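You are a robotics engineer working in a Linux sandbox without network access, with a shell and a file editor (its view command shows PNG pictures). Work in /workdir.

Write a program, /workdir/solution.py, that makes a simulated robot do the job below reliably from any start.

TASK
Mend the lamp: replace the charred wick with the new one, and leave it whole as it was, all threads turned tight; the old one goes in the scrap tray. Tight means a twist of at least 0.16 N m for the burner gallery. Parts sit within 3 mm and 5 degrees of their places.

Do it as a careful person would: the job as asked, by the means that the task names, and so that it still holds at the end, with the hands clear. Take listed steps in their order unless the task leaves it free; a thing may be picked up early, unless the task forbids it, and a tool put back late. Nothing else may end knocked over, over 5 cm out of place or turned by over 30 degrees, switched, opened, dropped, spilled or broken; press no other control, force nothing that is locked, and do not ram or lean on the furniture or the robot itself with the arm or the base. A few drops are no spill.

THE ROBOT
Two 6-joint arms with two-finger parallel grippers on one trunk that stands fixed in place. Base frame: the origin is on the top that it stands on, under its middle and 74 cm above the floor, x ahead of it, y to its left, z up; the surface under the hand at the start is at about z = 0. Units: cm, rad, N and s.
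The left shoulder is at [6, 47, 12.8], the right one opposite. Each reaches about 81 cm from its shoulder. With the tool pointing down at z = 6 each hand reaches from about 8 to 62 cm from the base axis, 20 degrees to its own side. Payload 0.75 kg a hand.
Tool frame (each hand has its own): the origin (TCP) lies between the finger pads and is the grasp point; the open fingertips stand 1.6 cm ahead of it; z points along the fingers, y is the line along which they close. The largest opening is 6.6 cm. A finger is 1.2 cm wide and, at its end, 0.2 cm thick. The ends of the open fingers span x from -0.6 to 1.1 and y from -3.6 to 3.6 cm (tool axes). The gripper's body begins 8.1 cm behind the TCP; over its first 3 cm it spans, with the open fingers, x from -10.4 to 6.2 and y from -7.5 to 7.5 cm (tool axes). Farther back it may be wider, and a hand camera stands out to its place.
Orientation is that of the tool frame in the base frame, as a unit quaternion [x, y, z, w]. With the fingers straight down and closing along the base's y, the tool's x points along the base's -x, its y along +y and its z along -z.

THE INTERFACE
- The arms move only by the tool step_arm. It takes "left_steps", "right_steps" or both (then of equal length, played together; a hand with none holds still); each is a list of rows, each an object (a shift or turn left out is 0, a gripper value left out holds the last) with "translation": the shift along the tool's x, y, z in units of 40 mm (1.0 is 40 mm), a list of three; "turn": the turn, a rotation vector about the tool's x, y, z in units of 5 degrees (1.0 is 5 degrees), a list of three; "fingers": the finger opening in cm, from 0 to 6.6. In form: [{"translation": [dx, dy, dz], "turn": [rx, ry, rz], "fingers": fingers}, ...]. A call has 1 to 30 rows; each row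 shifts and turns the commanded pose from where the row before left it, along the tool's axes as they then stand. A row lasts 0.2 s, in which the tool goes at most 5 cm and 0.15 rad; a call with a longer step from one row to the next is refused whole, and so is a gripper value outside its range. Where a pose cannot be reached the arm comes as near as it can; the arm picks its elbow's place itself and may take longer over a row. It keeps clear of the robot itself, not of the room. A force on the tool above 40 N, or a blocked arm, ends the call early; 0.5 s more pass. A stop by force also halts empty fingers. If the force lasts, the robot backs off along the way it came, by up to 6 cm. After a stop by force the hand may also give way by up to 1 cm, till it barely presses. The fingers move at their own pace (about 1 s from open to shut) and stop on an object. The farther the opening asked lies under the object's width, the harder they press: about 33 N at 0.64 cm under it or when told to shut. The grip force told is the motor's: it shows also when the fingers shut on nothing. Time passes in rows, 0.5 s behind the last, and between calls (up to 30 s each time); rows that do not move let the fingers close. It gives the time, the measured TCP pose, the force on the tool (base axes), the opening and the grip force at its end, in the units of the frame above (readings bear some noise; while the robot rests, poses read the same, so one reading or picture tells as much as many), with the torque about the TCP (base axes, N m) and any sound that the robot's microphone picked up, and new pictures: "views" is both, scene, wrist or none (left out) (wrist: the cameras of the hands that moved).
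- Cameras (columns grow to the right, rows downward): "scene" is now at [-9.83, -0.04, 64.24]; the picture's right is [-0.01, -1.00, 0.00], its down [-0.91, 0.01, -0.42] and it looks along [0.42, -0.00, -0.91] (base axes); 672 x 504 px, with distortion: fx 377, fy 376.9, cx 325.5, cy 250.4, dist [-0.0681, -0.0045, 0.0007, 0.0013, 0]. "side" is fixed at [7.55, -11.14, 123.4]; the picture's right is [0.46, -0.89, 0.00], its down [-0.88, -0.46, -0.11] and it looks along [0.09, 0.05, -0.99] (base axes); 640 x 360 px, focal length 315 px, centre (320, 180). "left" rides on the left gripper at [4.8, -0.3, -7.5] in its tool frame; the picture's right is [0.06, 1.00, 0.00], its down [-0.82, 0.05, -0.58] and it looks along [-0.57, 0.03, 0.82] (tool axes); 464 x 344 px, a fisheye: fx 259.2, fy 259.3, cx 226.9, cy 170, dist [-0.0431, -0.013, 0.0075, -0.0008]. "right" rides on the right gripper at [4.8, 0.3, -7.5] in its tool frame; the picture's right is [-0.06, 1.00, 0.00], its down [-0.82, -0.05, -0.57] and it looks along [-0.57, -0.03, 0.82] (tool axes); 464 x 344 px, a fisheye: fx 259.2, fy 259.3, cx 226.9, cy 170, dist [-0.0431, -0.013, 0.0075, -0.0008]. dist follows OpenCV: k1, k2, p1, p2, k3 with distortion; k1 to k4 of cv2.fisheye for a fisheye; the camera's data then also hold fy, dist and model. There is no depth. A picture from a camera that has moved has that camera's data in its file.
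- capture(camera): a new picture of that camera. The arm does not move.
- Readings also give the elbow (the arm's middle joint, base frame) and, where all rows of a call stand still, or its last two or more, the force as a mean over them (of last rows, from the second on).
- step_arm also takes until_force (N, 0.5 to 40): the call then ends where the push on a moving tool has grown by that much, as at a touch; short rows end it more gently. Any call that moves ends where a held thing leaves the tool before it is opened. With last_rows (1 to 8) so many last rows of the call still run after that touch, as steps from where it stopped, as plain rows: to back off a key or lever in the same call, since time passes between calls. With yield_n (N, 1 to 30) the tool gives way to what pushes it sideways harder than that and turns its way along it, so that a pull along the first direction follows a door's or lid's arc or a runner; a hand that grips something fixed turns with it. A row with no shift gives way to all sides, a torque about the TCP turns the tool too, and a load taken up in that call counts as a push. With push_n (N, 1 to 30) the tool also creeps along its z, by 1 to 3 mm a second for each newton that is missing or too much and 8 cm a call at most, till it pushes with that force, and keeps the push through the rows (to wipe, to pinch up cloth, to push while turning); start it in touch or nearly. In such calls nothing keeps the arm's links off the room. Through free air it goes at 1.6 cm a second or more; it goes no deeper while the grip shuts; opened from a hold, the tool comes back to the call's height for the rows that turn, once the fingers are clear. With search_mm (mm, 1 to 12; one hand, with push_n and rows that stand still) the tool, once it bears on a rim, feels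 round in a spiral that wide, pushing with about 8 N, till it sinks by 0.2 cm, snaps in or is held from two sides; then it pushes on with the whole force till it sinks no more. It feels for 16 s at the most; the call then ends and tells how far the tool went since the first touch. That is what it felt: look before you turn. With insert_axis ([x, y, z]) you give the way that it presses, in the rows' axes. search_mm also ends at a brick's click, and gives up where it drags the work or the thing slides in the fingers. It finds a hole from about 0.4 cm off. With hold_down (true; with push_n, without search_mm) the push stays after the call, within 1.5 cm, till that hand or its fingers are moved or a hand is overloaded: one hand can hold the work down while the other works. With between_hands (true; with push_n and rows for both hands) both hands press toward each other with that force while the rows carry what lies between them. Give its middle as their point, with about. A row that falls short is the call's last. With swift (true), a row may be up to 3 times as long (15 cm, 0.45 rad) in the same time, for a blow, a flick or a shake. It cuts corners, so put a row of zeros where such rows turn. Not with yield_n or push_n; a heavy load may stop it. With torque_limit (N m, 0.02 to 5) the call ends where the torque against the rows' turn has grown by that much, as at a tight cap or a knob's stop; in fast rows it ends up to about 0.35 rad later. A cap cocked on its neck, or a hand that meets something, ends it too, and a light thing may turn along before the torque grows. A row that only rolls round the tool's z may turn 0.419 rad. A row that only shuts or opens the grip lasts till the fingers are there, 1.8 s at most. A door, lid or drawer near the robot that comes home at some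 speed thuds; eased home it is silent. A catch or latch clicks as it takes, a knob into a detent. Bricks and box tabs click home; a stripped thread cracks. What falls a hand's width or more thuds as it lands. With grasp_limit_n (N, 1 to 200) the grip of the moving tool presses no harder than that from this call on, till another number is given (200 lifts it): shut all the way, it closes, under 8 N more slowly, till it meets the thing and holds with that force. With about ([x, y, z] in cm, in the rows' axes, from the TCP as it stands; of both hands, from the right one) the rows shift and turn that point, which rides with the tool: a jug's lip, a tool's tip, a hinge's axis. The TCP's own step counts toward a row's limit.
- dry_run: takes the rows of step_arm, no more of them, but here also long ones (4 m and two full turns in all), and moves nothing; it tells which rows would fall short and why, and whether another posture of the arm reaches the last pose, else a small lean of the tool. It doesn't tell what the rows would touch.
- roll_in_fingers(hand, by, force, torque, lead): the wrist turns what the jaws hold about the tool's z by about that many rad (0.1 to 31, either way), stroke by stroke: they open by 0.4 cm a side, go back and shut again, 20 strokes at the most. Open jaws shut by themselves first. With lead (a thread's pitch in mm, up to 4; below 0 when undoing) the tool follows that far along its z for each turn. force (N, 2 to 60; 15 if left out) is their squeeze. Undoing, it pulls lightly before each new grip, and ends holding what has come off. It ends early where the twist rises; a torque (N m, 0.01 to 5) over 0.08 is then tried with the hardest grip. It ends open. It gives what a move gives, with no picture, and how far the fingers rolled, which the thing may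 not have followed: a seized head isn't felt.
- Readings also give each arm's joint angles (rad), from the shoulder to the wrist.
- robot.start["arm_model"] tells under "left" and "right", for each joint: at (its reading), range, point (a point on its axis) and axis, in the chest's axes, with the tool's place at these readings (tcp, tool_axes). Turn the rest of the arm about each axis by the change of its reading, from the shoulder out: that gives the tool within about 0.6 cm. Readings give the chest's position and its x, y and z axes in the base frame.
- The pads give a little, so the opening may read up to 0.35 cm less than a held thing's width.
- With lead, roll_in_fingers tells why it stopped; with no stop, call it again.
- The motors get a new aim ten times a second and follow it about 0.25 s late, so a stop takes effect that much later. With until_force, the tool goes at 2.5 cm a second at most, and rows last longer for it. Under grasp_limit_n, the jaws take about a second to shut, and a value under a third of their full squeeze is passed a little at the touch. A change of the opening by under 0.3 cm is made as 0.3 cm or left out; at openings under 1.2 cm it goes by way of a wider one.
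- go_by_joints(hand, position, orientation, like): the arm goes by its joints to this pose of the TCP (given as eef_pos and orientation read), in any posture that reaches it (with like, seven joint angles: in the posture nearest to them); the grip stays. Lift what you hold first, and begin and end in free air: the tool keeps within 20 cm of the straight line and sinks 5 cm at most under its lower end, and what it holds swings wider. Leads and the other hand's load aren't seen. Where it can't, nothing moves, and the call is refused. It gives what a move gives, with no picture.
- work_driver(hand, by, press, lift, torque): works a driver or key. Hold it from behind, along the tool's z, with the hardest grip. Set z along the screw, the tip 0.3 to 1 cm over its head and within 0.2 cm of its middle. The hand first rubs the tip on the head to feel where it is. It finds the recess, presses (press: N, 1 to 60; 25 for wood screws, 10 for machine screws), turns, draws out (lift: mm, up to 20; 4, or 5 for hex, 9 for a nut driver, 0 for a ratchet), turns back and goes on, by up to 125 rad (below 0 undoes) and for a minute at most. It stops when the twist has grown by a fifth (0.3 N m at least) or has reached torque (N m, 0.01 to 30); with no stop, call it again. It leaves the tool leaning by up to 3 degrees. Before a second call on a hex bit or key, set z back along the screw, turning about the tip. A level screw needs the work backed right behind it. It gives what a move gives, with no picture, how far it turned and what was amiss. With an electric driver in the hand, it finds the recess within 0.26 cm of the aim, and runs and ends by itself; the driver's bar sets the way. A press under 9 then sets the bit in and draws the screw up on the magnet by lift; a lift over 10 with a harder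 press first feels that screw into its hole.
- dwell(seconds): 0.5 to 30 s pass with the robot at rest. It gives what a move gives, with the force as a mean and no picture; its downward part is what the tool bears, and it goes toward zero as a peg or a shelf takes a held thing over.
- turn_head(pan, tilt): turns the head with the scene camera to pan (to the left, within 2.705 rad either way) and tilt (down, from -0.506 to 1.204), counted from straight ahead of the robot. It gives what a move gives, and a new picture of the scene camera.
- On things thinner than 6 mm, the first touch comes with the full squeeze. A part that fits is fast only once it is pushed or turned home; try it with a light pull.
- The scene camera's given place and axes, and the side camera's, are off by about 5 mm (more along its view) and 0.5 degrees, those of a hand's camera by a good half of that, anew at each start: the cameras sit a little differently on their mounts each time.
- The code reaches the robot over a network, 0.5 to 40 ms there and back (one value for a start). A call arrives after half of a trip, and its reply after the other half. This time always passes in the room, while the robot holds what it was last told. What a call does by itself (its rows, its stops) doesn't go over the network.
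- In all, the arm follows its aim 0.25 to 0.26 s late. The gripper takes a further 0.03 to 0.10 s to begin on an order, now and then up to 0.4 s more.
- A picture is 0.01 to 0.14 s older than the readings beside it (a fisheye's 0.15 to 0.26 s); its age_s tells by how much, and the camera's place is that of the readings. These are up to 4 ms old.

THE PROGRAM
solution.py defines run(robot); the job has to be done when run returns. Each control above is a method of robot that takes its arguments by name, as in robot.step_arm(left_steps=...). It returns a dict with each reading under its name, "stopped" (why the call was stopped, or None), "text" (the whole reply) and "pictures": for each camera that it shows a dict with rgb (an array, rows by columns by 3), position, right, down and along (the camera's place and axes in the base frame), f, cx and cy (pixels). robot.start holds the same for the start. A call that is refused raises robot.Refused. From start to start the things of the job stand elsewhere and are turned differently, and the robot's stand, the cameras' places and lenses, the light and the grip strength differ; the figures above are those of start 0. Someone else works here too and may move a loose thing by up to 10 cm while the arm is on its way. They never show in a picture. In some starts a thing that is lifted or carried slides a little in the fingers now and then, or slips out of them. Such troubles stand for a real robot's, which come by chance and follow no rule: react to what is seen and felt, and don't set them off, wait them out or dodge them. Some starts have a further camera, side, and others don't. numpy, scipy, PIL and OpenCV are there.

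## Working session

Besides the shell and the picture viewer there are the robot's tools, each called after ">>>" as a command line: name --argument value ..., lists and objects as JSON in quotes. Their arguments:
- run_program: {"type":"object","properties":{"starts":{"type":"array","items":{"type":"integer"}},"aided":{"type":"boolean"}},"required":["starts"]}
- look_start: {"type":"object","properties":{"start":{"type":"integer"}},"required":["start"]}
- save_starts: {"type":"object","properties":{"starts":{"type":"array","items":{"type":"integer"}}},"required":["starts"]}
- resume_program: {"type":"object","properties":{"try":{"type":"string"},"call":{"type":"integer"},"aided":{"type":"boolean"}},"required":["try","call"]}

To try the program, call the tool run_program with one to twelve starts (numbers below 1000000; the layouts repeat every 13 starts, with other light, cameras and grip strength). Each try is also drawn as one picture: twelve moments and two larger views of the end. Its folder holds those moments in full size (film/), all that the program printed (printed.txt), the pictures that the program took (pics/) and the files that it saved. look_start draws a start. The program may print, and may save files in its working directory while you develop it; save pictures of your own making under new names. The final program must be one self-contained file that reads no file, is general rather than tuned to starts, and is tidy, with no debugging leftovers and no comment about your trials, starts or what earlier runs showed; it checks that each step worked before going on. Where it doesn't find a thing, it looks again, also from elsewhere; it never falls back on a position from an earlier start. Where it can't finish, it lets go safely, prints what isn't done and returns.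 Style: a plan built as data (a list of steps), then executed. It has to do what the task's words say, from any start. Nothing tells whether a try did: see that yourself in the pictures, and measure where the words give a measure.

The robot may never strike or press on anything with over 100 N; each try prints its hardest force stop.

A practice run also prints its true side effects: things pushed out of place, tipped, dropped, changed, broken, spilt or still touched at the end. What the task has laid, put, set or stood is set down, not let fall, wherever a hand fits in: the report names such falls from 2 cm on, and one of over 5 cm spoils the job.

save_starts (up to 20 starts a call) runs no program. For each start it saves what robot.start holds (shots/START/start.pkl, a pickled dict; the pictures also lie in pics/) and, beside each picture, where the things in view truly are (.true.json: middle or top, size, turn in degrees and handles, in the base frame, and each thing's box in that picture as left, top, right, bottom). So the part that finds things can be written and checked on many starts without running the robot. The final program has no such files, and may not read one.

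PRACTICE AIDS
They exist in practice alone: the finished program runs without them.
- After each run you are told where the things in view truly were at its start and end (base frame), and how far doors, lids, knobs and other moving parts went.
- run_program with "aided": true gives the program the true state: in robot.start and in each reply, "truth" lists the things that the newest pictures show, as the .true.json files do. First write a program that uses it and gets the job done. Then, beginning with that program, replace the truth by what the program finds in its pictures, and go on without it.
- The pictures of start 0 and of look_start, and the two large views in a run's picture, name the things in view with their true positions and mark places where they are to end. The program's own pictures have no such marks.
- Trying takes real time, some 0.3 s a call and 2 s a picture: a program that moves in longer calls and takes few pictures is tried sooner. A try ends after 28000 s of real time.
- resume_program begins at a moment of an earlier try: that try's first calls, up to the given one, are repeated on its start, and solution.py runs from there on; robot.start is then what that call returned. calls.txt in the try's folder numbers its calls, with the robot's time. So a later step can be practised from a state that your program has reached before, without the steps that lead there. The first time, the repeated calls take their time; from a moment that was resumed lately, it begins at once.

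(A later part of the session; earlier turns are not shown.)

```bash
cd /workdir; cat src/e_room.py; cat dev/harness.py dev/mk.sh
```

```text
# ---------------------------------------------------------------- room to move

# Upright cylinders (radius, bottom, top) round the lamp's axis and the robot's fixed parts.
BASE_BULK = [(6.3, 0, 9), (8.3, 7.5, 14)]
ARM_STAND = [(11.5, 0, 2), (7, 0, 17)]
TRUNK = [(5.5, 0, 6), (4.3, 0, 12)]
MAST_BALLS = np.vstack([np.linspace((0, 0, 10, 3), (-17.5, 0, 54, 3), 20), (-16, 0, 63, 10)])


def bulk_of(shape, bottom=0.0):
    """Stacked cylinders (radius, bottom, top) that hold a shape."""
    cuts = np.linspace(0, shape.height, 4 if shape.radius > 4 else 2)
    radii, heights = shape.circles.T
    return [(radii[heights >= low - 1].max(), bottom + low, bottom + high) for low, high in zip(cuts, cuts[1:])]


def balls_of(shape, pose):
    """Points (balls without radius) round a shape in a pose."""
    points = [r * level(azimuth) + z * UP for r, low, high in bulk_of(shape)
              for z in np.linspace(low, high, 2 + int((high - low) / 3)) for azimuth in np.arange(0, 360, 360 / (6 + int(r)))]
    return np.c_[pose.foot + points @ frame_along(pose.axis).T, np.zeros(len(points))]


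def prism(centre, yaw, half_width, section):
    """The sides of a prism that lies along a yaw; its section lists (depth, height) corners."""
    return ConvexHull([centre + along * level(yaw) + depth * level(yaw + 90) + height * UP
                       for along in (-half_width, half_width) for depth, height in section]).equations


class Room:
    """What an arm has to keep clear of."""

    def __init__(self):
        self.cylinders, self.balls, self.hulls = np.array([(0, 0, *cylinder) for cylinder in TRUNK]), MAST_BALLS, []

    def add_cylinders(self, centre, cylinders):
        self.cylinders = np.vstack([self.cylinders] + [(*centre[:2], *cylinder) for cylinder in cylinders])

    def add_balls(self, centres, radii):
        self.balls = np.vstack([self.balls, np.c_[centres, radii]])

    def clearance(self, centres, radii, floor=True):
        """The least gap between a set of balls (or each of a batch of sets) and the room."""
        x, y, r, low, high = self.cylinders.T
        aside = np.hypot(centres[..., :1] - x, centres[..., 1:2] - y) - r
        over = np.maximum(low - centres[..., 2:], centres[..., 2:] - high)
        gaps = [(np.hypot(np.maximum(aside, 0), np.maximum(over, 0)) + np.minimum(np.maximum(aside, over), 0)).min(-1),
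                (cdist(centres.reshape(-1, 3), self.balls[:, :3]) - self.balls[:, 3]).min(1).reshape(centres.shape[:-1])]
        gaps += [-depth_in(hull, centres) for hull in self.hulls] + [centres[..., 2]] * floor
        return (np.min(gaps, 0) - radii).min(-1)


def plan_route(arm, goal, room, load):
    """Joint angles by which the arm gets to the goal clear of the room: straight, or by one or two points."""
    chain, ends = arm.chain, np.array([arm.q, goal])
    places, frames = chain.pose(ends)
    end_gaps = room.clearance(*chain.balls(ends, arm.opening, load))
    headings, reaches = chain.heading(places), norm(flat(chain.shoulder) - places * [1, 1, 0], axis=1)
    grid = np.stack(np.meshgrid(np.r_[headings, np.linspace(headings.min() - 12, headings.max() + 12, 4)],
                                np.r_[reaches, 22:56:8], np.r_[places[:, 2].max() + 2, 12:45:6]), -1).reshape(-1, 3)
    stops = flat(chain.shoulder) + [reach * level(heading) + height * UP for heading, reach, height in grid]
    nodes = [ends]
    for end in (0, 1):
        swing = np.radians(grid[:, :1] - headings[end])
        q, miss = chain.solve(stops, turn_by(swing * UP) @ frames[end], ends[end] + chain.sense * swing * np.eye(6)[0])
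        nodes.append(q[miss < 0.3])
    nodes = np.vstack(nodes)
    gaps = room.clearance(*chain.balls(nodes, arm.opening, load))
    lengths = cdist(*[nodes * [45, 45, 35, 15, 20, 5]] * 2)

    for margin in (3.0, 2.0, 1.0):
        @functools.cache
        def free(a, b):
            path = np.linspace(nodes[a], nodes[b], int(lengths[a, b] / 1.5) + 2)
            need = np.min(end_gaps - 0.3 + 0.12 * cdist(chain.pose(path)[0], places), axis=1)
            return (room.clearance(*chain.balls(path, arm.opening, load)) > np.minimum(need, margin)).all()

        if free(0, 1):
            return [goal]
        usable = np.flatnonzero(gaps > margin)
        costs = lengths[0, usable, None] + lengths[np.ix_(usable, usable)] + lengths[usable, 1]
        tries = 0
        for a, b in usable[np.c_[np.unravel_index(np.argsort(costs, axis=None), costs.shape)]]:
            if free(0, a) and free(b, 1):
                if free(a, b):
                    return [nodes[a], nodes[b], goal]
                tries += 1
                if tries > 300:
                    break
    raise Trouble(f'the {arm.side} arm finds no clear way to {np.round(places[1])}')


def eased_path(start, corners, pace):
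    """Rows of joint angles through the corners, slowing down at each."""
    path = []
    for a, b in zip([start] + corners, corners):
        span = max(norm((b - a) * [50, 50, 40, 20, 25, 0]), 20 * abs(b - a)[5])
        shares = np.linspace(0, 1, int(1.5 * span / pace) + 2)[1:, None]
        path += list(a + shares ** 2 * (3 - 2 * shares) * (b - a))
    return path




# ======================= dev harness (not part of the final program) =======================
import pickle, sys, types, io, traceback, time as _time
np.set_printoptions(precision=2, suppress=True, linewidth=220)
_m = types.ModuleType('prog'); sys.modules['prog'] = _m
for _k, _c in list(globals().items()):
    if isinstance(_c, type) and _c.__module__ == __name__:
        _c.__module__ = 'prog'; setattr(_m, _k, _c)
_PARTS = {p.name: p for p in (SHADE, CHIMNEY, SPREADER, GALLERY, OLD_WICK, NEW_WICK)}
_TN = {'shade': 'lamp shade', 'chimney': 'lamp chimney'}
_D = dict(pics=[], moves=[], step='', truth={}, quiet=0)
class _Robot:
    def __init__(self, robot, n): self._r, self.n, self.start, self.Refused = robot, n, robot.start, robot.Refused
    def __getattr__(self, k):
        if k.startswith('_'): raise AttributeError(k)
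        def call(**kw):
            self.n += 1
            r = getattr(self._r, k)(**kw); _D['r'] = r
            if r.get('pictures'): _D['truth'] = {t['name']: t for t in r.get('truth') or []}
            if r.get('stopped') or r.get('heard'): print(f"     [{self.n}] t={r.get('t')} {k} stopped={r.get('stopped')} heard={r.get('heard')}")
            return r
        return call
def _name(shape):
    return 'lamp' if shape in (BASE, WHOLE_LAMP) else 'holder' if shape is HOLDER else next((p.name for p in _PARTS.values() if p.shape is shape), '?')
def _report(kind, picture, shape, pose, s):
    n = _name(shape); t = _D['truth'].get('lamp base' if n == 'lamp' else _TN.get(n, n)); h = 7 if n == 'lamp' else shape.height/2
    tr = f" | err {s.at(h)-t['centre']} true tilt {t['tilt']}" if t else ''
    print(f"     {kind} #{len(_D['pics'])-1} {n}: at {s.at(h)} moved {s.at(h)-pose.at(h)} tilt {np.degrees(s.axis[:2])} n={s.count} share={s.share:.2f}{tr}")
    if _D['pics'] and picture.rgb is _D['pics'][-1]['pic'].rgb: _D['pics'][-1]['fits'].append((n, shape is WHOLE_LAMP, s, picture.place, picture.frame))
_sight, _fit = sight, fit_shape
def sight(picture, shape, pose, *a, **k):
    _D['quiet'] += 1; s = _sight(picture, shape, pose, *a, **k); _D['quiet'] -= 1
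    _report(f'sight{a[0]}', picture, shape, pose, s); return s
def fit_shape(picture, shape, pose, *a, **k):
    s = _fit(picture, shape, pose, *a, **k)
    if not _D['quiet']: _report('fit', picture, shape, pose, s)
    return s
_pattern = find_pattern
def find_pattern(*a):
    r = _pattern(*a); print('     pattern', 'tray' if a[1] is TRAY_PATTERN else 'leaflet', round(float(r[0]), 2), r[1], r[2]); return r
def _wrap(cls, name, after):
    f = getattr(cls, name)
    def g(self, *a, **k):
        r = f(self, *a, **k); after(self, r, *a, **k); return r
    setattr(cls, name, g)
def _looked(self, pic):
    job = _D['job']; small = copy.copy(pic)
    _D['pics'].append(dict(pic=small, side=self.side, step=_D['step'], truth=_D['truth'], fits=[], tool=self.pose(), mount=self.mount, call=self.robot.n,
                           held=job.held and job.held.name, mounted=[p.name for p in job.mounted]))
_wrap(Arm, 'look', _looked)
_wrap(Arm, 'move', lambda s, r, place, *a, **k: VERBOSE and print(f"     {s.side} move {place} err {(s.pose()[0]-place)*10} mm F {s.force}"))
_wrap(Arm, 'jaws', lambda s, r, *a: print(f"     {s.side} jaws {a} -> {s.opening} F {s.force}"))
_wrap(Arm, 'feel', lambda s, r, goal, frame, way, *a, **k: print(f"     [{s.robot.n}] {s.side} feel {a} {k} past {r:.2f} off {(s.pose()[0]-goal-r*way)*10} mm F {s.force} w {s.opening}"))
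_wrap(Arm, 'calibrate', lambda s, r, *a: print(f"     calib {np.degrees(s.errors)} {r}"))
_wrap(Arm, 'find_mount', lambda s, r, *a: print(f"     mount {s.mount[0]}"))
_wrap(Job, 'free_spot', lambda s, r: print(f"     spot {r}"))
_wrap(Job, 'travel', lambda s, r, arm, place, frame: print(f"     [{s.robot.n}] {arm.side} travel {place} z {frame[:, 2]} q {np.degrees(arm.q).round()} err {arm.pose()[0]-place}"))
_follow = Arm.follow
def _follow_logged(self, path, learn=True):
    q0, fr = self.q, self.friction.copy(); _follow(self, path, learn)
    _D['moves'].append(dict(side=self.side, step=_D['step'], q0=q0, aim=path[-1], n=len(path), q=self.q, order=self.order, fr=fr, F=self.force, T=self.torque, learn=learn, call=self.robot.n, held=bool(_D['job'].held), t=_D['r']['t']))
Arm.follow = _follow_logged
class _P(pickle.Pickler):
    def persistent_id(self, o): return o.name if isinstance(o, Part) else 'robot' if isinstance(o, _Robot) else None
def run(robot):
    first = 0
    if RESUME:
        n, first, blob = pickle.load(open(RESUME, 'rb')); robot = _Robot(robot, n)
        u = pickle.Unpickler(io.BytesIO(blob)); u.persistent_load = lambda k: robot if k == 'robot' else _PARTS[k]; job = u.load()
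    else:
        robot = _Robot(robot, 0); _D['truth'] = {t['name']: t for t in robot.start.get('truth') or []}; job = Job(robot)
    _D['job'] = job
    try:
        for index, step in list(enumerate(PLAN))[first:LAST]:
            _D['step'] = step[0]; b = io.BytesIO(); _P(b).dump(job); pickle.dump((robot.n, index, b.getvalue()), open(f'state_{index}.pkl', 'wb'))
            print(f"== {index} at call {robot.n} t={_D.get('r', {}).get('t')} cpu={_time.process_time():.0f}: ", end='')
            if not carry_out(job, *step):
                job.give_up(); print('NOT DONE from', index); return
        print('ALL DONE', robot.n)
    except Exception:
        print(traceback.format_exc())
    finally:
        for p in _D['pics']: p['pic'].hidden = np.packbits(p['pic'].hidden)
        pickle.dump((_D['pics'], _D['moves']), open('log.pkl', 'wb'))
#!/bin/bash
# usage: mk.sh [final | RESUME-path|- [LAST [VERBOSE]]]
cd /workdir
if [ "$1" = final ]; then cat src/*.py > solution.py; exit; fi
R=None; [ -n "$1" ] && [ "$1" != - ] && R="'/workdir/runs/$1'"
{ cat src/*.py; echo; echo "RESUME, LAST, VERBOSE = $R, ${2:-None}, ${3:-0}"; cat dev/harness.py; } > solution.py
```

```bash
cd /workdir; cat src/f_job.py
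```

```text
# ---------------------------------------------------------------- the job

WORK_AREA = np.array([20.0, -10.0, 0.0])
CALIBRATION_VIEWS = [(15, 30, 8, 0), (15, 18, 22, 0), (11, 27, 25, 0), (8, 31, 15, 40), (6, 31, 15, -40)]
STAND_OFF = 6.0                         # cm back along the fingers, where the hand looks before it grips
FOOT_TIP, FOOT_LEAN, FOOT_RADIUS, FOOT_HEIGHT = FINGER_EDGE[1] * [1, 0, 1], 58, 5.3, 1.0
STROKE = 150                            # degrees that the wrist rolls to either side
NUDGES = [(0, 0), (0, 0), (0.12, 0), (-0.12, 0), (0, 0.12), (0, -0.12)]


class Job:
    """What is known of the bench, and the steps of the job. The right hand works; the left one steadies the lamp."""

    def __init__(self, robot):
        self.robot = robot
        self.left, self.right = Arm(robot, 'left'), Arm(robot, 'right')
        self.left.other, self.right.other = self.right, self.left
        self.bench = self.lamp = self.tray = self.leaflet = self.holder = None
        self.mounted = [OLD_WICK, GALLERY, SPREADER, CHIMNEY, SHADE]
        self.loose = {}                          # part: its Pose on the bench
        self.held = self.in_hand = None          # the right hand's part, and its Pose in the tool frame
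        self.steadied = None                     # the lamp's place and the left arm's order when that pressed

    # ------------------------------------------------------------ looking

    def scan(self, picture):
        """Find in a wide picture the things that are not known yet."""
        if self.lamp is None:
            seen = sight(picture, WHOLE_LAMP, Pose(WORK_AREA, UP), 32, tilt=0.3)
            if seen.share < 0.7:
                return
            self.lamp = Pose(flat(seen.at(14)), UP)
        if self.bench is None:
            self.bench = find_bench(picture, self.lamp.foot)
        if self.leaflet is None:
            score, *where = find_pattern(picture, LEAFLET_PATTERN, WORK_AREA, 55, 0, range(-150, -29, 3), 0.7, self.bench)
            self.leaflet = where if score > 0.55 else None
        if self.tray is None:
            self.find_tray(picture, WORK_AREA, 40)
        lamp = [(self.lamp_shape(), self.lamp)]
        if NEW_WICK not in self.loose:
            seen = sight(picture, NEW_WICK.shape, Pose(WORK_AREA, UP), 42, lamp, tilt=0.3)
            if seen.share > 0.7:
                self.loose[NEW_WICK] = Pose(flat(seen.foot), UP)
        if self.holder is None:
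            seen = sight(picture, HOLDER, Pose(self.lamp.foot + [0, 15, 0], UP), 25, lamp, tilt=0.3)
            self.holder = flat(seen.foot) if seen.share > 0.75 else None

    def find_tray(self, picture, centre, radius):
        score, *where = find_pattern(picture, TRAY_PATTERN, centre, radius, TRAY_FLOOR, range(0, 360, 8), 0.4, self.bench)
        if score > 0.45:
            self.tray = where
        return score > 0.45

    def overviews(self):
        """New wide pictures, from one place after another."""
        yield Picture(self.robot.capture(camera='scene')['pictures']['scene'])
        if 'side' in self.robot.start['pictures']:
            yield Picture(self.robot.capture(camera='side')['pictures']['side'])
        for pan in (-0.6, 0.5, 0.0):
            yield Picture(self.robot.turn_head(pan=pan, tilt=1.15)['pictures']['scene'])

    def lamp_shape(self):
        return WHOLE_LAMP if SHADE in self.mounted else BASE

    def round_about(self, arm, but=None):
        """The (shape, pose) of the parts on the lamp and in the hand, which hide things in its pictures."""
        others = [(part.shape, self.pose_of(part)) for part in self.mounted if part is not but]
        if arm is self.right and self.held not in (None, but):
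            others.append((self.held.shape, self.pose_of(self.held)))
        return others

    def pose_of(self, part):
        if part is self.held:
            return self.in_hand.out_of(*self.right.pose())
        return self.loose.get(part) or Pose(self.lamp.at(part.home), self.lamp.axis)

    def see_lamp(self, arm, picture):
        """The lamp in a hand's picture, near where it was or else farther off."""
        others = [] if SHADE in self.mounted else self.round_about(arm)
        seen = fit_shape(picture, self.lamp_shape(), self.lamp, others, 12, tilt=1.5)
        for radius in (3, 12):
            if seen.share < 0.75 or seen.count < 80:
                seen = sight(picture, self.lamp_shape(), self.lamp, radius, others if radius < 5 else [], tilt=1.5)
        if seen.share < 0.6 or seen.count < 60:
            raise Trouble('the lamp is not seen where it stood')
        if arm is self.right:
            self.lamp = seen
        return seen

    def see_part(self, part, picture, radius=1.0, tilt=2.0):
        """A part near where it is thought to be, or None."""
        others = self.round_about(self.right, part) + [(BASE, self.lamp)]
        seen = sight(picture, part.shape, self.pose_of(part), radius, others, (0, -0.4, 0.4), tilt)
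        return seen if seen.share > 0.55 and seen.count > 25 else None

    def see_held(self, picture):
        """Check that the part is still in the hand, and measure how it sits there."""
        part = self.held
        if self.right.opening < part.width - 0.8:
            raise Trouble(f'the {part.name} has slipped out of the fingers')
        seen = self.see_part(part, picture, tilt=4.0)
        if seen:
            self.in_hand = seen.into(*self.right.pose())

    # ------------------------------------------------------------ getting about

    def room(self, arm, but=()):
        room = Room()
        for each in (self.left, self.right):
            room.add_cylinders(each.chain.shoulder, ARM_STAND)
        room.add_balls(*arm.other.chain.balls(arm.other.q, arm.other.opening))
        if self.lamp and 'lamp' not in but:
            room.add_cylinders(self.lamp.at(13), BASE_BULK)
            for part in self.mounted:
                room.add_cylinders(self.lamp.at(13), bulk_of(part.shape, part.home))
        for part, pose in self.loose.items():
            if part not in but:
                room.add_cylinders(pose.foot, bulk_of(part.shape))
        if self.holder is not None:
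            room.add_cylinders(self.holder, bulk_of(HOLDER))
        room.hulls = [prism(*where, *size) for where, size in ((self.leaflet, LEAFLET_PRISM), (self.tray, TRAY_PRISM)) if where]
        return room

    def load(self, arm):
        return balls_of(self.held.shape, self.in_hand) if self.held and arm is self.right else ()

    def travel(self, arm, place, frame):
        goal, miss = arm.chain.posture(place, frame)
        if miss > 0.3:
            raise Trouble(f'the {arm.side} arm cannot reach {np.round(place)}')
        arm.follow(eased_path(arm.q, plan_route(arm, goal, self.room(arm), self.load(arm)), 2.5))

    def stand_clear(self, arm):
        self.travel(arm, flat(arm.chain.shoulder) + [24, 0, 36], tool_frame(0, 20))

    def ease(self, arm, places, frames, room, floor=True):
        """How well poses suit an arm: their clearance in cm, less if it is stretched or its wrist straight."""
        q, miss = arm.chain.posture(places, frames)
        gap = room.clearance(*arm.chain.balls(q, OPEN), floor)
        stretch = norm(places - 20 * frames[..., 2] - arm.chain.shoulder, axis=-1)
        merit = np.minimum(gap, 3) - 0.5 * np.maximum(stretch - 56, 0) - 8 * np.maximum(0.3 - np.abs(q[..., 4]), 0)
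        return np.where(miss < 0.3, merit, -99)

    def hand_for(self, foot, axis, swing=0.0):
        """The tool's pose that puts the held part's foot there, along that axis."""
        lean = np.degrees(np.arctan2(-self.in_hand.axis[0], -self.in_hand.axis[2]))
        frame = tool_frame(self.right.chain.heading(foot) + swing, lean)
        frame = turn_onto(frame @ self.in_hand.axis, axis) @ frame
        return foot - frame @ self.in_hand.foot, frame

    def way_to(self, part, pose):
        """The frame in which the hand best takes a part, so that it also gets it over the lamp."""
        arm, options = self.right, []
        room = self.room(arm, [part, 'lamp'] if part in self.mounted else [part])
        for rank, lean in enumerate(part.leans):
            over = tool_frame(arm.chain.heading(self.lamp.foot), lean)
            high = self.ease(arm, self.lamp.at(part.entry + 1.5 + part.grip) - over @ part.bite, over, Room(), False)
            for swing in (0, -20, 20, -40, 40, -65, 65, -90, 90):
                frame = turn_onto(UP, pose.axis) @ tool_frame(arm.chain.heading(pose.foot) + swing, lean)
                places = pose.at(part.grip) - frame @ part.bite - np.outer([0, STAND_OFF], frame[:, 2])
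                merit = min(high, self.ease(arm, places, np.array([frame] * 2), room, False).min())
                options.append((merit - 0.25 * rank - 0.012 * abs(swing), merit, frame))
        _, merit, frame = max(options, key=lambda option: option[0])
        if merit < -2:
            raise Trouble(f'the hand cannot get at the {part.name}')
        return frame

    def free_spot(self):
        """A place on the bench for the held part that is in the way of nothing still to be done."""
        arm, part = self.right, self.held
        headings, reaches = np.stack(np.meshgrid(np.arange(15, 130, 2.5), np.arange(20, 66, 1.5)), 0).reshape(2, -1)
        turns = turn_by(np.radians(headings)[:, None] * UP)
        spots = flat(arm.chain.shoulder) + reaches[:, None] * turns[..., 0]
        room, needed = self.room(arm), self.room(arm)
        needed.add_cylinders(self.lamp.foot, [(9, 0, 11), (13, 11, 40)])
        visits = [self.tray[0]] + [pose.foot for other, pose in self.loose.items() if other is NEW_WICK]
        for centre in visits:
            needed.add_cylinders(centre, [(5, 0, 5), (11, 5, 40)])
        body = balls_of(part.shape, Pose(np.zeros(3), UP))
        merit = np.minimum(needed.clearance(spots[:, None] + body[:, :3], 0, False), 3)
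        merit = np.minimum(merit, depth_in(self.bench, spots) - part.shape.radius)
        keep = merit > 0
        spots, turns, reaches, merit = spots[keep], turns[keep], reaches[keep], merit[keep]
        ahead = flat(arm.chain.shoulder) + [40, 0, 0]
        place, frame = self.hand_for(ahead, UP)
        places, frames = spots + turns @ (place - ahead), turns @ frame
        for shift in (0, 6 * UP, -STAND_OFF * frames[..., 2]) if len(spots) else ():
            merit = np.minimum(merit, self.ease(arm, places + shift, frames, room, False))
        if not (merit > 0.3).any():
            raise Trouble(f'there is no room for the {part.name}')
        apart = np.minimum(cdist(spots, visits).min(1), 35)
        return spots[np.argmax(merit + 0.003 * part.shape.height * apart - 0.005 * np.abs(reaches - 42) - 99 * (merit <= 0.3))]

    # ------------------------------------------------------------ taking and leaving parts

    def locate(self, part, picture):
        """Where a part is, by a close picture; None if it is not there."""
        if part in self.mounted:
            self.see_lamp(self.right, picture)
            seen = self.see_part(part, picture, 0.5)
            home = self.pose_of(part)
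            return seen if seen and part in (SHADE, CHIMNEY, GALLERY) else home
        seen = self.see_part(part, picture, 2.0) or self.see_part(part, picture, 12.0)
        if seen:
            self.loose[part] = Pose(seen.at(part.grip) - part.grip * UP, UP)
            return self.loose[part]
        return None

    def approach(self, part):
        """Bring the open hand before a part; its pose as seen from there, and the frame to take it in."""
        arm = self.right
        for _ in range(4):
            expected = self.pose_of(part)
            frame = self.way_to(part, expected)
            self.travel(arm, expected.at(part.grip) - frame @ part.bite - STAND_OFF * frame[:, 2], frame)
            pose = self.locate(part, arm.look())
            if pose is None:
                self.search_for(part)
            elif norm(pose.at(part.grip) - expected.at(part.grip)) < 2:
                return pose, turn_onto(expected.axis, pose.axis) @ frame
        raise Trouble(f'the {part.name} does not stay where it is seen')

    def search_for(self, part):
        raise Trouble(f'the {part.name} is not found')

    def grip(self, part, place, frame):
        """Close the hand on a part, coming along the fingers."""
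        arm = self.right
        arm.move(place - 2.5 * frame[:, 2], frame, within=0.15)
        arm.move(place, frame, pace=0.5, within=0.1)
        arm.jaws(0, part.squeeze)
        if abs(arm.opening - part.width) > 0.45:
            found = arm.opening
            self.let_go()
            raise Trouble(f'the jaws read {found} cm on the {part.name}')

    def let_go(self):
        arm = self.right
        arm.relax()
        arm.jaws(OPEN)
        self.held = None
        place, frame = arm.pose()
        arm.move(place - 2.5 * frame[:, 2], frame, pace=0.5)
        arm.move(place - STAND_OFF * frame[:, 2], frame)

    def fetch(self, part):
        """Take a part, wherever it is, and lift it clear."""
        if self.held is part:
            return
        pose, frame = self.approach(part)
        self.grip(part, pose.at(part.grip) - frame @ part.bite, frame)
        self.lift(part, pose)

    def lift(self, part, pose):
        arm = self.right
        place, frame = arm.pose()
        self.held, self.in_hand = part, pose.into(place, frame)
        self.loose.pop(part, None)
        rise, axis = 2.5, UP
        if part in self.mounted:
            self.mounted.remove(part)
            rise, axis = part.entry + 1.5 - part.home, self.lamp.axis
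            if arm.feel(place, frame, axis, -9, -1.2, lag=2.2) < 0.4:
                self.mounted.append(part)
                self.let_go()
                raise Trouble(f'the {part.name} does not come off')
        for height in np.linspace(0, rise, int(rise / 2.6) + 2)[1:]:
            arm.move(place + height * axis, frame, pace=0.5, within=0.2)
        self.see_held(arm.look())

    def set_down(self, spot):
        """Stand the held part on a spot, by touch."""
        arm, part = self.right, self.held
        self.travel(arm, *self.hand_for(spot + 3.5 * UP, UP))
        self.see_held(arm.look())
        place, frame = self.hand_for(spot, UP)
        arm.move(place + 1.5 * UP, frame, within=0.15)
        if arm.feel(place, frame, -UP, -1.0, 1.5) < -1.2:
            arm.move(place + 3.5 * UP, frame)
            raise Trouble(f'something is in the way of the {part.name}')
        self.loose[part] = self.pose_of(part)
        self.let_go()

    def line_up(self, part):
        """Bring the held part over the lamp's axis, both measured in the same picture."""
        arm = self.right
        self.travel(arm, *self.hand_for(self.lamp.at(part.entry + 1.8), self.lamp.axis))
        for _ in range(3):
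            picture = arm.look()
            self.see_held(picture)
            if part is not SHADE:
                self.see_lamp(arm, picture)
            place, frame = self.hand_for(self.lamp.at(part.entry + 1.5), self.lamp.axis)
            off = norm(place - arm.pose()[0])
            arm.move(place, frame, pace=0.6, within=0.12)
            if off < 0.7:
                break

    def seat(self, part, rest):
        """Lower the held part onto the lamp till its foot rests at that height; where it catches, try again."""
        arm = self.right
        for nudge in NUDGES:
            self.line_up(part)
            over = arm.pose()
            place, frame = self.hand_for(self.lamp.at(rest) + flat(nudge), self.lamp.axis)
            if arm.feel(place, frame, -self.lamp.axis, rest - part.entry - 0.3, 0.6) > -0.5:
                return
            arm.move(*over, pace=0.5, learn=False)
        raise Trouble(f'the {part.name} catches on its way down')

    def check_seated(self, part, picture):
        self.see_lamp(self.right, picture)
        seen, home = self.see_part(part, picture), self.pose_of(part)
        if seen:
            off, tilt = norm(seen.at(part.grip) - home.at(part.grip)), degrees_between(seen.axis, home.axis)
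            print(f'  the {part.name} sits {10 * off:.1f} mm and {tilt:.1f} degrees from its place')

    def stroke(self, sense, foot_height):
        """Take the gallery with the wrist rolled right back; yields the poses that turn it, 10 degrees apart."""
        arm = self.right
        self.steady_lamp()
        for _ in range(2):
            frame = turn_onto(UP, self.lamp.axis) @ tool_frame(arm.chain.heading(self.lamp.foot), 0, -sense * STROKE)
            self.travel(arm, self.lamp.at(foot_height + GALLERY.grip + STAND_OFF), frame)
            before = self.lamp
            if norm(self.see_lamp(arm, arm.look()).at(12) - before.at(12)) < 1.5:
                break
        self.grip(GALLERY, self.lamp.at(foot_height + GALLERY.grip), turn_onto(frame[:, 2], -self.lamp.axis) @ frame)
        place, frame = arm.pose()
        return lambda angle: (place - sense * THREAD_PITCH * angle / 360 * self.lamp.axis,
                              frame @ turn_by(np.radians(sense * angle) * UP))

    # ------------------------------------------------------------ the steps

    def survey(self):
        self.scan(Picture(self.robot.start['pictures']['scene']))
        for arm in (self.left, self.right):
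            arm.jaws(OPEN)
            self.stand_clear(arm)
        for picture in self.overviews():
            self.scan(picture)
            if self.lamp and self.tray and NEW_WICK in self.loose:
                return
        raise Trouble('the lamp, the scrap tray and the new wick are not all found')

    def calibrate(self, side):
        """Look at the lamp from several sides to learn how the arm truly stands."""
        arm, views, landmark = getattr(self, side), [], self.lamp.at(18)
        for back, height, lean, roll in CALIBRATION_VIEWS:
            heading = arm.chain.heading(landmark)
            frame = tool_frame(heading, lean, roll)
            places = flat(landmark) + height * UP - np.outer(back + np.arange(0, 12, 2), level(heading))
            fine = self.ease(arm, places, np.array([frame] * len(places)), self.room(arm)) > 2
            if not fine.any():
                continue
            self.travel(arm, places[fine.argmax()], frame)
            picture = arm.look()
            if not views:
                arm.find_mount(picture)
                picture = arm.placed(picture)
            seen = sight(picture, WHOLE_LAMP, Pose(flat(landmark), UP), 4 if views else 7, (), (0, -1.5, 1.5), 6)
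            if seen.share < 0.6:
                continue
            views.append((arm.q, Pose(seen.at(18), seen.axis).into(*arm.pose())))
            found = arm.calibrate(views, landmark)
        if len(views) < 3:
            raise Trouble(f'the {side} camera does not see the lamp')
        if arm is self.right:
            self.lamp = Pose(flat(found), UP)
        self.stand_clear(arm)

    def steady_lamp(self):
        """Press the left fingertips on the lamp's foot, unless they still do."""
        arm = self.left
        if self.steadied and norm(self.steadied[0] - self.lamp.at(12)) < 0.6 and self.steadied[1] is arm.order:
            return
        self.free_lamp()
        room, options = self.room(arm, ['lamp']), []
        for swing in range(-40, 41, 8):
            azimuth = arm.chain.heading(self.lamp.foot) + swing
            frame = tool_frame(azimuth, FOOT_LEAN)
            tips = flat(self.lamp.foot) + [FOOT_HEIGHT * UP - FOOT_RADIUS * level(azimuth), 4 * UP - 10 * level(azimuth)]
            merit = self.ease(arm, tips - frame @ FOOT_TIP, np.array([frame] * 2), room, False).min()
            options.append((merit - 0.015 * abs(swing), level(azimuth), frame, tips[1]))
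        _, inward, frame, tip = max(options, key=lambda option: option[0])
        self.travel(arm, tip - frame @ FOOT_TIP, frame)
        seen = self.see_lamp(arm, arm.look())
        arm.jaws(0)
        place = seen.at(FOOT_HEIGHT) - FOOT_RADIUS * inward - frame @ FOOT_TIP
        self.steadied = (self.lamp.at(12), None)
        arm.move(place + 1.2 * UP, frame, within=0.15)
        past = arm.feel(place, frame, -UP, -0.6, 0.8)
        if abs(past) > 0.6:
            raise Trouble("the left fingers do not meet the lamp's foot")
        arm.follow([arm.chain.solve(place - (past + 1.0) * UP - 0.3 * inward, frame, arm.q)[0]], learn=False)
        self.steadied = (self.lamp.at(12), arm.order)

    def free_lamp(self):
        arm = self.left
        if self.steadied:
            self.steadied = None
            place, frame = arm.pose()
            arm.move(place + UP, frame, pace=0.5, learn=False)
            arm.move(place + 3 * UP - 5 * flat(frame[:, 2]), frame)
            arm.jaws(OPEN)

    def leave_lamp(self):
        self.free_lamp()
        self.stand_clear(self.left)

    def put_aside(self, part):
        if part in self.mounted and part in (SPREADER, OLD_WICK):
            self.steady_lamp()
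        self.fetch(part)
        self.set_down(self.free_spot())
        if not self.locate(part, self.right.look()):
            raise Trouble(f'the {part.name} does not stand where it was put')

    def unscrew(self, part):
        """Turn the gallery off its thread, and lift it."""
        arm, risen = self.right, 0.0
        for count in range(1, 9):
            turned_by = self.stroke(-1, part.home + risen)
            for angle in range(30, 2 * STROKE + 1, 30):
                arm.follow(arm.line(*turned_by(angle), 1.5), learn=False)
            risen = min(risen + THREAD_PITCH * 2 * STROKE / 360, THREAD_PITCH * THREAD_TURNS)
            if count * 2 * STROKE > 360 * THREAD_TURNS + 60:
                if arm.feel(*arm.pose(), self.lamp.axis, -9, 0.2, lag=0.6) > 0.4:
                    place = arm.pose()[0]
                    return self.lift(part, Pose(place - part.grip * self.lamp.axis, self.lamp.axis))
            self.let_go()
        raise Trouble('the gallery does not come off its thread')

    def scrap(self, part):
        self.steady_lamp()
        self.fetch(part)
        self.set_down(self.tray[0] + TRAY_FLOOR * UP)

    def put_on(self, part):
        self.fetch(part)
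        self.seat(part, part.home + THREAD_PITCH * THREAD_TURNS * (part is GALLERY))
        if part is SPREADER:
            self.snap_home()
        self.mounted.append(part)
        self.let_go()
        self.check_seated(part, self.right.look())

    def snap_home(self):
        arm = self.right
        arm.heard = ''
        place, frame = arm.pose()
        for depth in np.arange(0.5, 2.6, 0.2):
            arm.follow([arm.chain.solve(place - depth * self.lamp.axis, frame, arm.q)[0]], learn=False)
            if arm.heard or arm.force[2] > 32:
                break
        if not arm.heard:
            raise Trouble('the flame spreader does not snap home')

    def tighten(self, part):
        """Screw the gallery down till the twist has grown by TIGHT."""
        arm, risen, running = self.right, THREAD_PITCH * THREAD_TURNS, []
        for _ in range(8):
            turned_by, angle, twist = self.stroke(1, part.home + risen), 0, 0.0
            while angle < 2 * STROKE and twist < TIGHT:
                angle += 10 if twist < 0.1 else 3
                arm.follow(arm.line(*turned_by(angle), 1.5), learn=False)
                if twist < 0.1:
                    running.append(arm.torque @ self.lamp.axis)
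                twist = arm.torque @ self.lamp.axis - min(np.median(running), 0.2)
            risen = max(risen - THREAD_PITCH * angle / 360, 0)
            self.let_go()
            if twist >= TIGHT:
                print(f'  the gallery is tight at {twist:.2f} N m')
                return self.check_seated(part, arm.look())
        raise Trouble('the gallery does not get tight')

    def finish(self):
        self.stand_clear(self.right)

    def give_up(self):
        pass


PLAN = [
    ('find the things', Job.survey),
    ('gauge the right arm', Job.calibrate, 'right'),
    ('gauge the left arm', Job.calibrate, 'left'),
    ('take the shade off', Job.put_aside, SHADE),
    ('take the chimney off', Job.put_aside, CHIMNEY),
    ("hold the lamp's foot", Job.steady_lamp),
    ('pull the flame spreader out', Job.put_aside, SPREADER),
    ('unscrew the burner gallery', Job.unscrew, GALLERY),
    ('put the burner gallery aside', Job.put_aside, GALLERY),
    ('put the charred wick in the scrap tray', Job.scrap, OLD_WICK),
    ('fit the new wick', Job.put_on, NEW_WICK),
    ('put the burner gallery on', Job.put_on, GALLERY),
    ('screw the burner gallery tight', Job.tighten, GALLERY),
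    ('press the flame spreader in', Job.put_on, SPREADER),
    ("let go of the lamp's foot", Job.leave_lamp),
    ('put the chimney on', Job.put_on, CHIMNEY),
    ('put the shade on', Job.put_on, SHADE),
    ('check the lamp and stand clear', Job.finish),
]
ATTEMPTS = 1


def carry_out(job, title, action, *arguments):
    """Do one step, with fresh attempts where it fails; tells whether it is done."""
    print(title)
    for _ in range(ATTEMPTS):
        try:
            action(job, *arguments)
            return True
        except (Trouble, job.robot.Refused) as trouble:
            print(f'  {trouble}')
    return False


def run(robot):
    job = Job(robot)
    for index, step in enumerate(PLAN):
        if not carry_out(job, *step):
            job.give_up()
            print('NOT DONE:', '; '.join(title for title, *_ in PLAN[index:]))
            return
    print('The lamp is mended.')
```

>>> run_program --starts '[0]' --aided true

```text
start 0: the program ran to its end; ended at 157 s after 60 calls; force stops 0; side effects: ol shade is still touched; picture: runs/032_start0/film.png
truly, at the start (base frame, cm): lamp base middle [17.8, -1.2, 7.0], turned -109.0 degrees; new wick middle [1.2, -15.1, 1.8], turned -102.0 degrees; lamp chimney middle [17.8, -1.2, 17.9], turned -109.0 degrees; lamp shade middle [17.8, -1.2, 17.3], turned -109.0 degrees; flame spreader middle [17.8, -1.2, 13.9], turned -109.0 degrees; scrap top [10.9, -23.5, 0.4], turned -89.0 degrees; leaflet middle [38.3, -39.1, 13.3], turned -102.0 degrees; scrap tray middle [10.9, -23.5, 1.1], turned -89.0 degrees
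truly, at the end (base frame, cm): lamp base middle [17.8, -1.2, 7.0], turned -109.0 degrees; new wick middle [1.2, -15.1, 1.8], turned -102.0 degrees; lamp chimney middle [17.8, -1.2, 17.9], turned -109.0 degrees; lamp shade middle [17.8, -1.2, 30.3], turned -109.0 degrees; burner gallery middle [17.8, -1.2, 11.2], turned -109.0 degrees; flame spreader middle [17.8, -1.2, 13.9], turned -109.0 degrees; charred wick middle [17.8, -1.2, 12.2], turned -109.0 degrees; scrap top [10.9, -23.5, 0.4], turned -89.0 degrees; wooden holder middle [14.5, 20.0, 0.8], turned -121.0 degrees; scrap tray middle [10.9, -23.5, 1.1], turned -89.0 degrees
.79 | err [-0.37 -0.21  0.08] true tilt 0
     calib [ 1.06 -0.03  0.4  -0.92 -0.68  3.83 -0.06 -0.04 -0.04] [17.15 -1.24 18.  ]
     [29] left travel [15.22  6.92 31.  ] z [ 0.06 -0.25 -0.97] q [ 76.   2.  73.   1.  90. -44.] err [-0.13 -0.01 -0.04]
     sight4 #8 lamp: at [17.2  -1.34  7.12] moved [ 0.19 -0.47  0.12] tilt [-0.06  0.77] n=299 share=0.85 | err [-0.6  -0.14  0.12] true tilt 0
     calib [ 1.19  0.17  0.14 -1.16 -0.38  3.94  0.15 -0.1  -0.04] [17.15 -1.21 18.  ]
     [31] left travel [15.66  4.97 31.  ] z [ 0.06 -0.25 -0.97] q [76.  6. 67.  1. 92. 36.] err [ 0.07  0.01 -0.01]
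     sight4 #9 lamp: at [17.21 -1.21  7.04] moved [ 0.2  -0.33  0.04] tilt [-0.27  0.42] n=281 share=0.81 | err [-0.59 -0.01  0.04] true tilt 0
     calib [ 1.17  0.25  0.02 -1.05 -0.29  3.98  0.03 -0.05 -0.04] [17.14 -1.19 18.  ]
     [34] left travel [30.01 46.98 36.  ] z [ 0.34  0.   -0.94] q [ -1. -31.  94.   2.  96.  -4.] err [-0.38 -0.16  0.54]
== 3 at call 34 t=114.0 cpu=16: take the shade off
     [36] right travel [16.39 -3.49 27.37] z [ 0.1   0.41 -0.91] q [79.  1. 84. -4. 67.  2.] err [-0.29  0.25 -0.12]
     fit #10 lamp: at [17.08 -0.71  6.94] moved [ 0.07  0.16 -0.06] tilt [-0.31 -0.58] n=293 share=0.83 | err [-0.72  0.49 -0.06] true tilt 0
     sight0.5 #10 shade: at [17.06 -0.76 17.18] moved [ 0.03  0.06 -0.06] tilt [-0.4  -0.49] n=113 share=0.80 | err [-0.74  0.44 -0.12] true tilt 0
     right move [16.73 -1.99 24.07] err [-1.27  0.01 -0.75] mm F [0.7  4.96 4.39]
     right move [16.99 -0.95 21.81] err [-0.34  0.2   0.79] mm F [1.18 4.41 1.97]
     right jaws (0, 20) -> 5.71 F [1.33 5.96 3.14]
     [51] right feel (-9, -1.2) {'lag': 2.2} past 0.92 off [0.66 0.68 0.01] mm F [-1.8  -4.44 -6.91] w 5.71
     right move [16.96 -0.93 24.07] err [-0.72  0.72 -1.6 ] mm F [ 0.5   8.58 -0.71]
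     right move [16.95 -0.95 26.23] err [ 0.27 -0.14  0.66] mm F [-1.03 -4.11 -6.86]
     right move [16.94 -0.97 28.4 ] err [ 0.36 -0.24  0.93] mm F [ -2.25 -11.03  -8.37]
     right move [16.93 -0.99 30.57] err [ 1.35 -1.3   0.31] mm F [ -2.42 -11.59  -9.1 ]
     right move [16.92 -1.02 32.73] err [ 0.93 -1.04  0.79] mm F [ -2.04 -12.4  -10.05]
     right move [16.91 -1.04 34.9 ] err [ 0.9   0.79 -0.5 ] mm F [ -3.16 -11.95 -11.51]
     sight1.0 #11 shade: at [17.07 -0.83 30.16] moved [-0.02 -0.02  0.02] tilt [-0.6  -0.46] n=174 share=0.81 | err [-0.73  0.37 -0.14] true tilt 0
     spot [40.1  -2.59  0.  ]
  the right arm finds no clear way to [40. -3. 12.]
NOT DONE from 3
```

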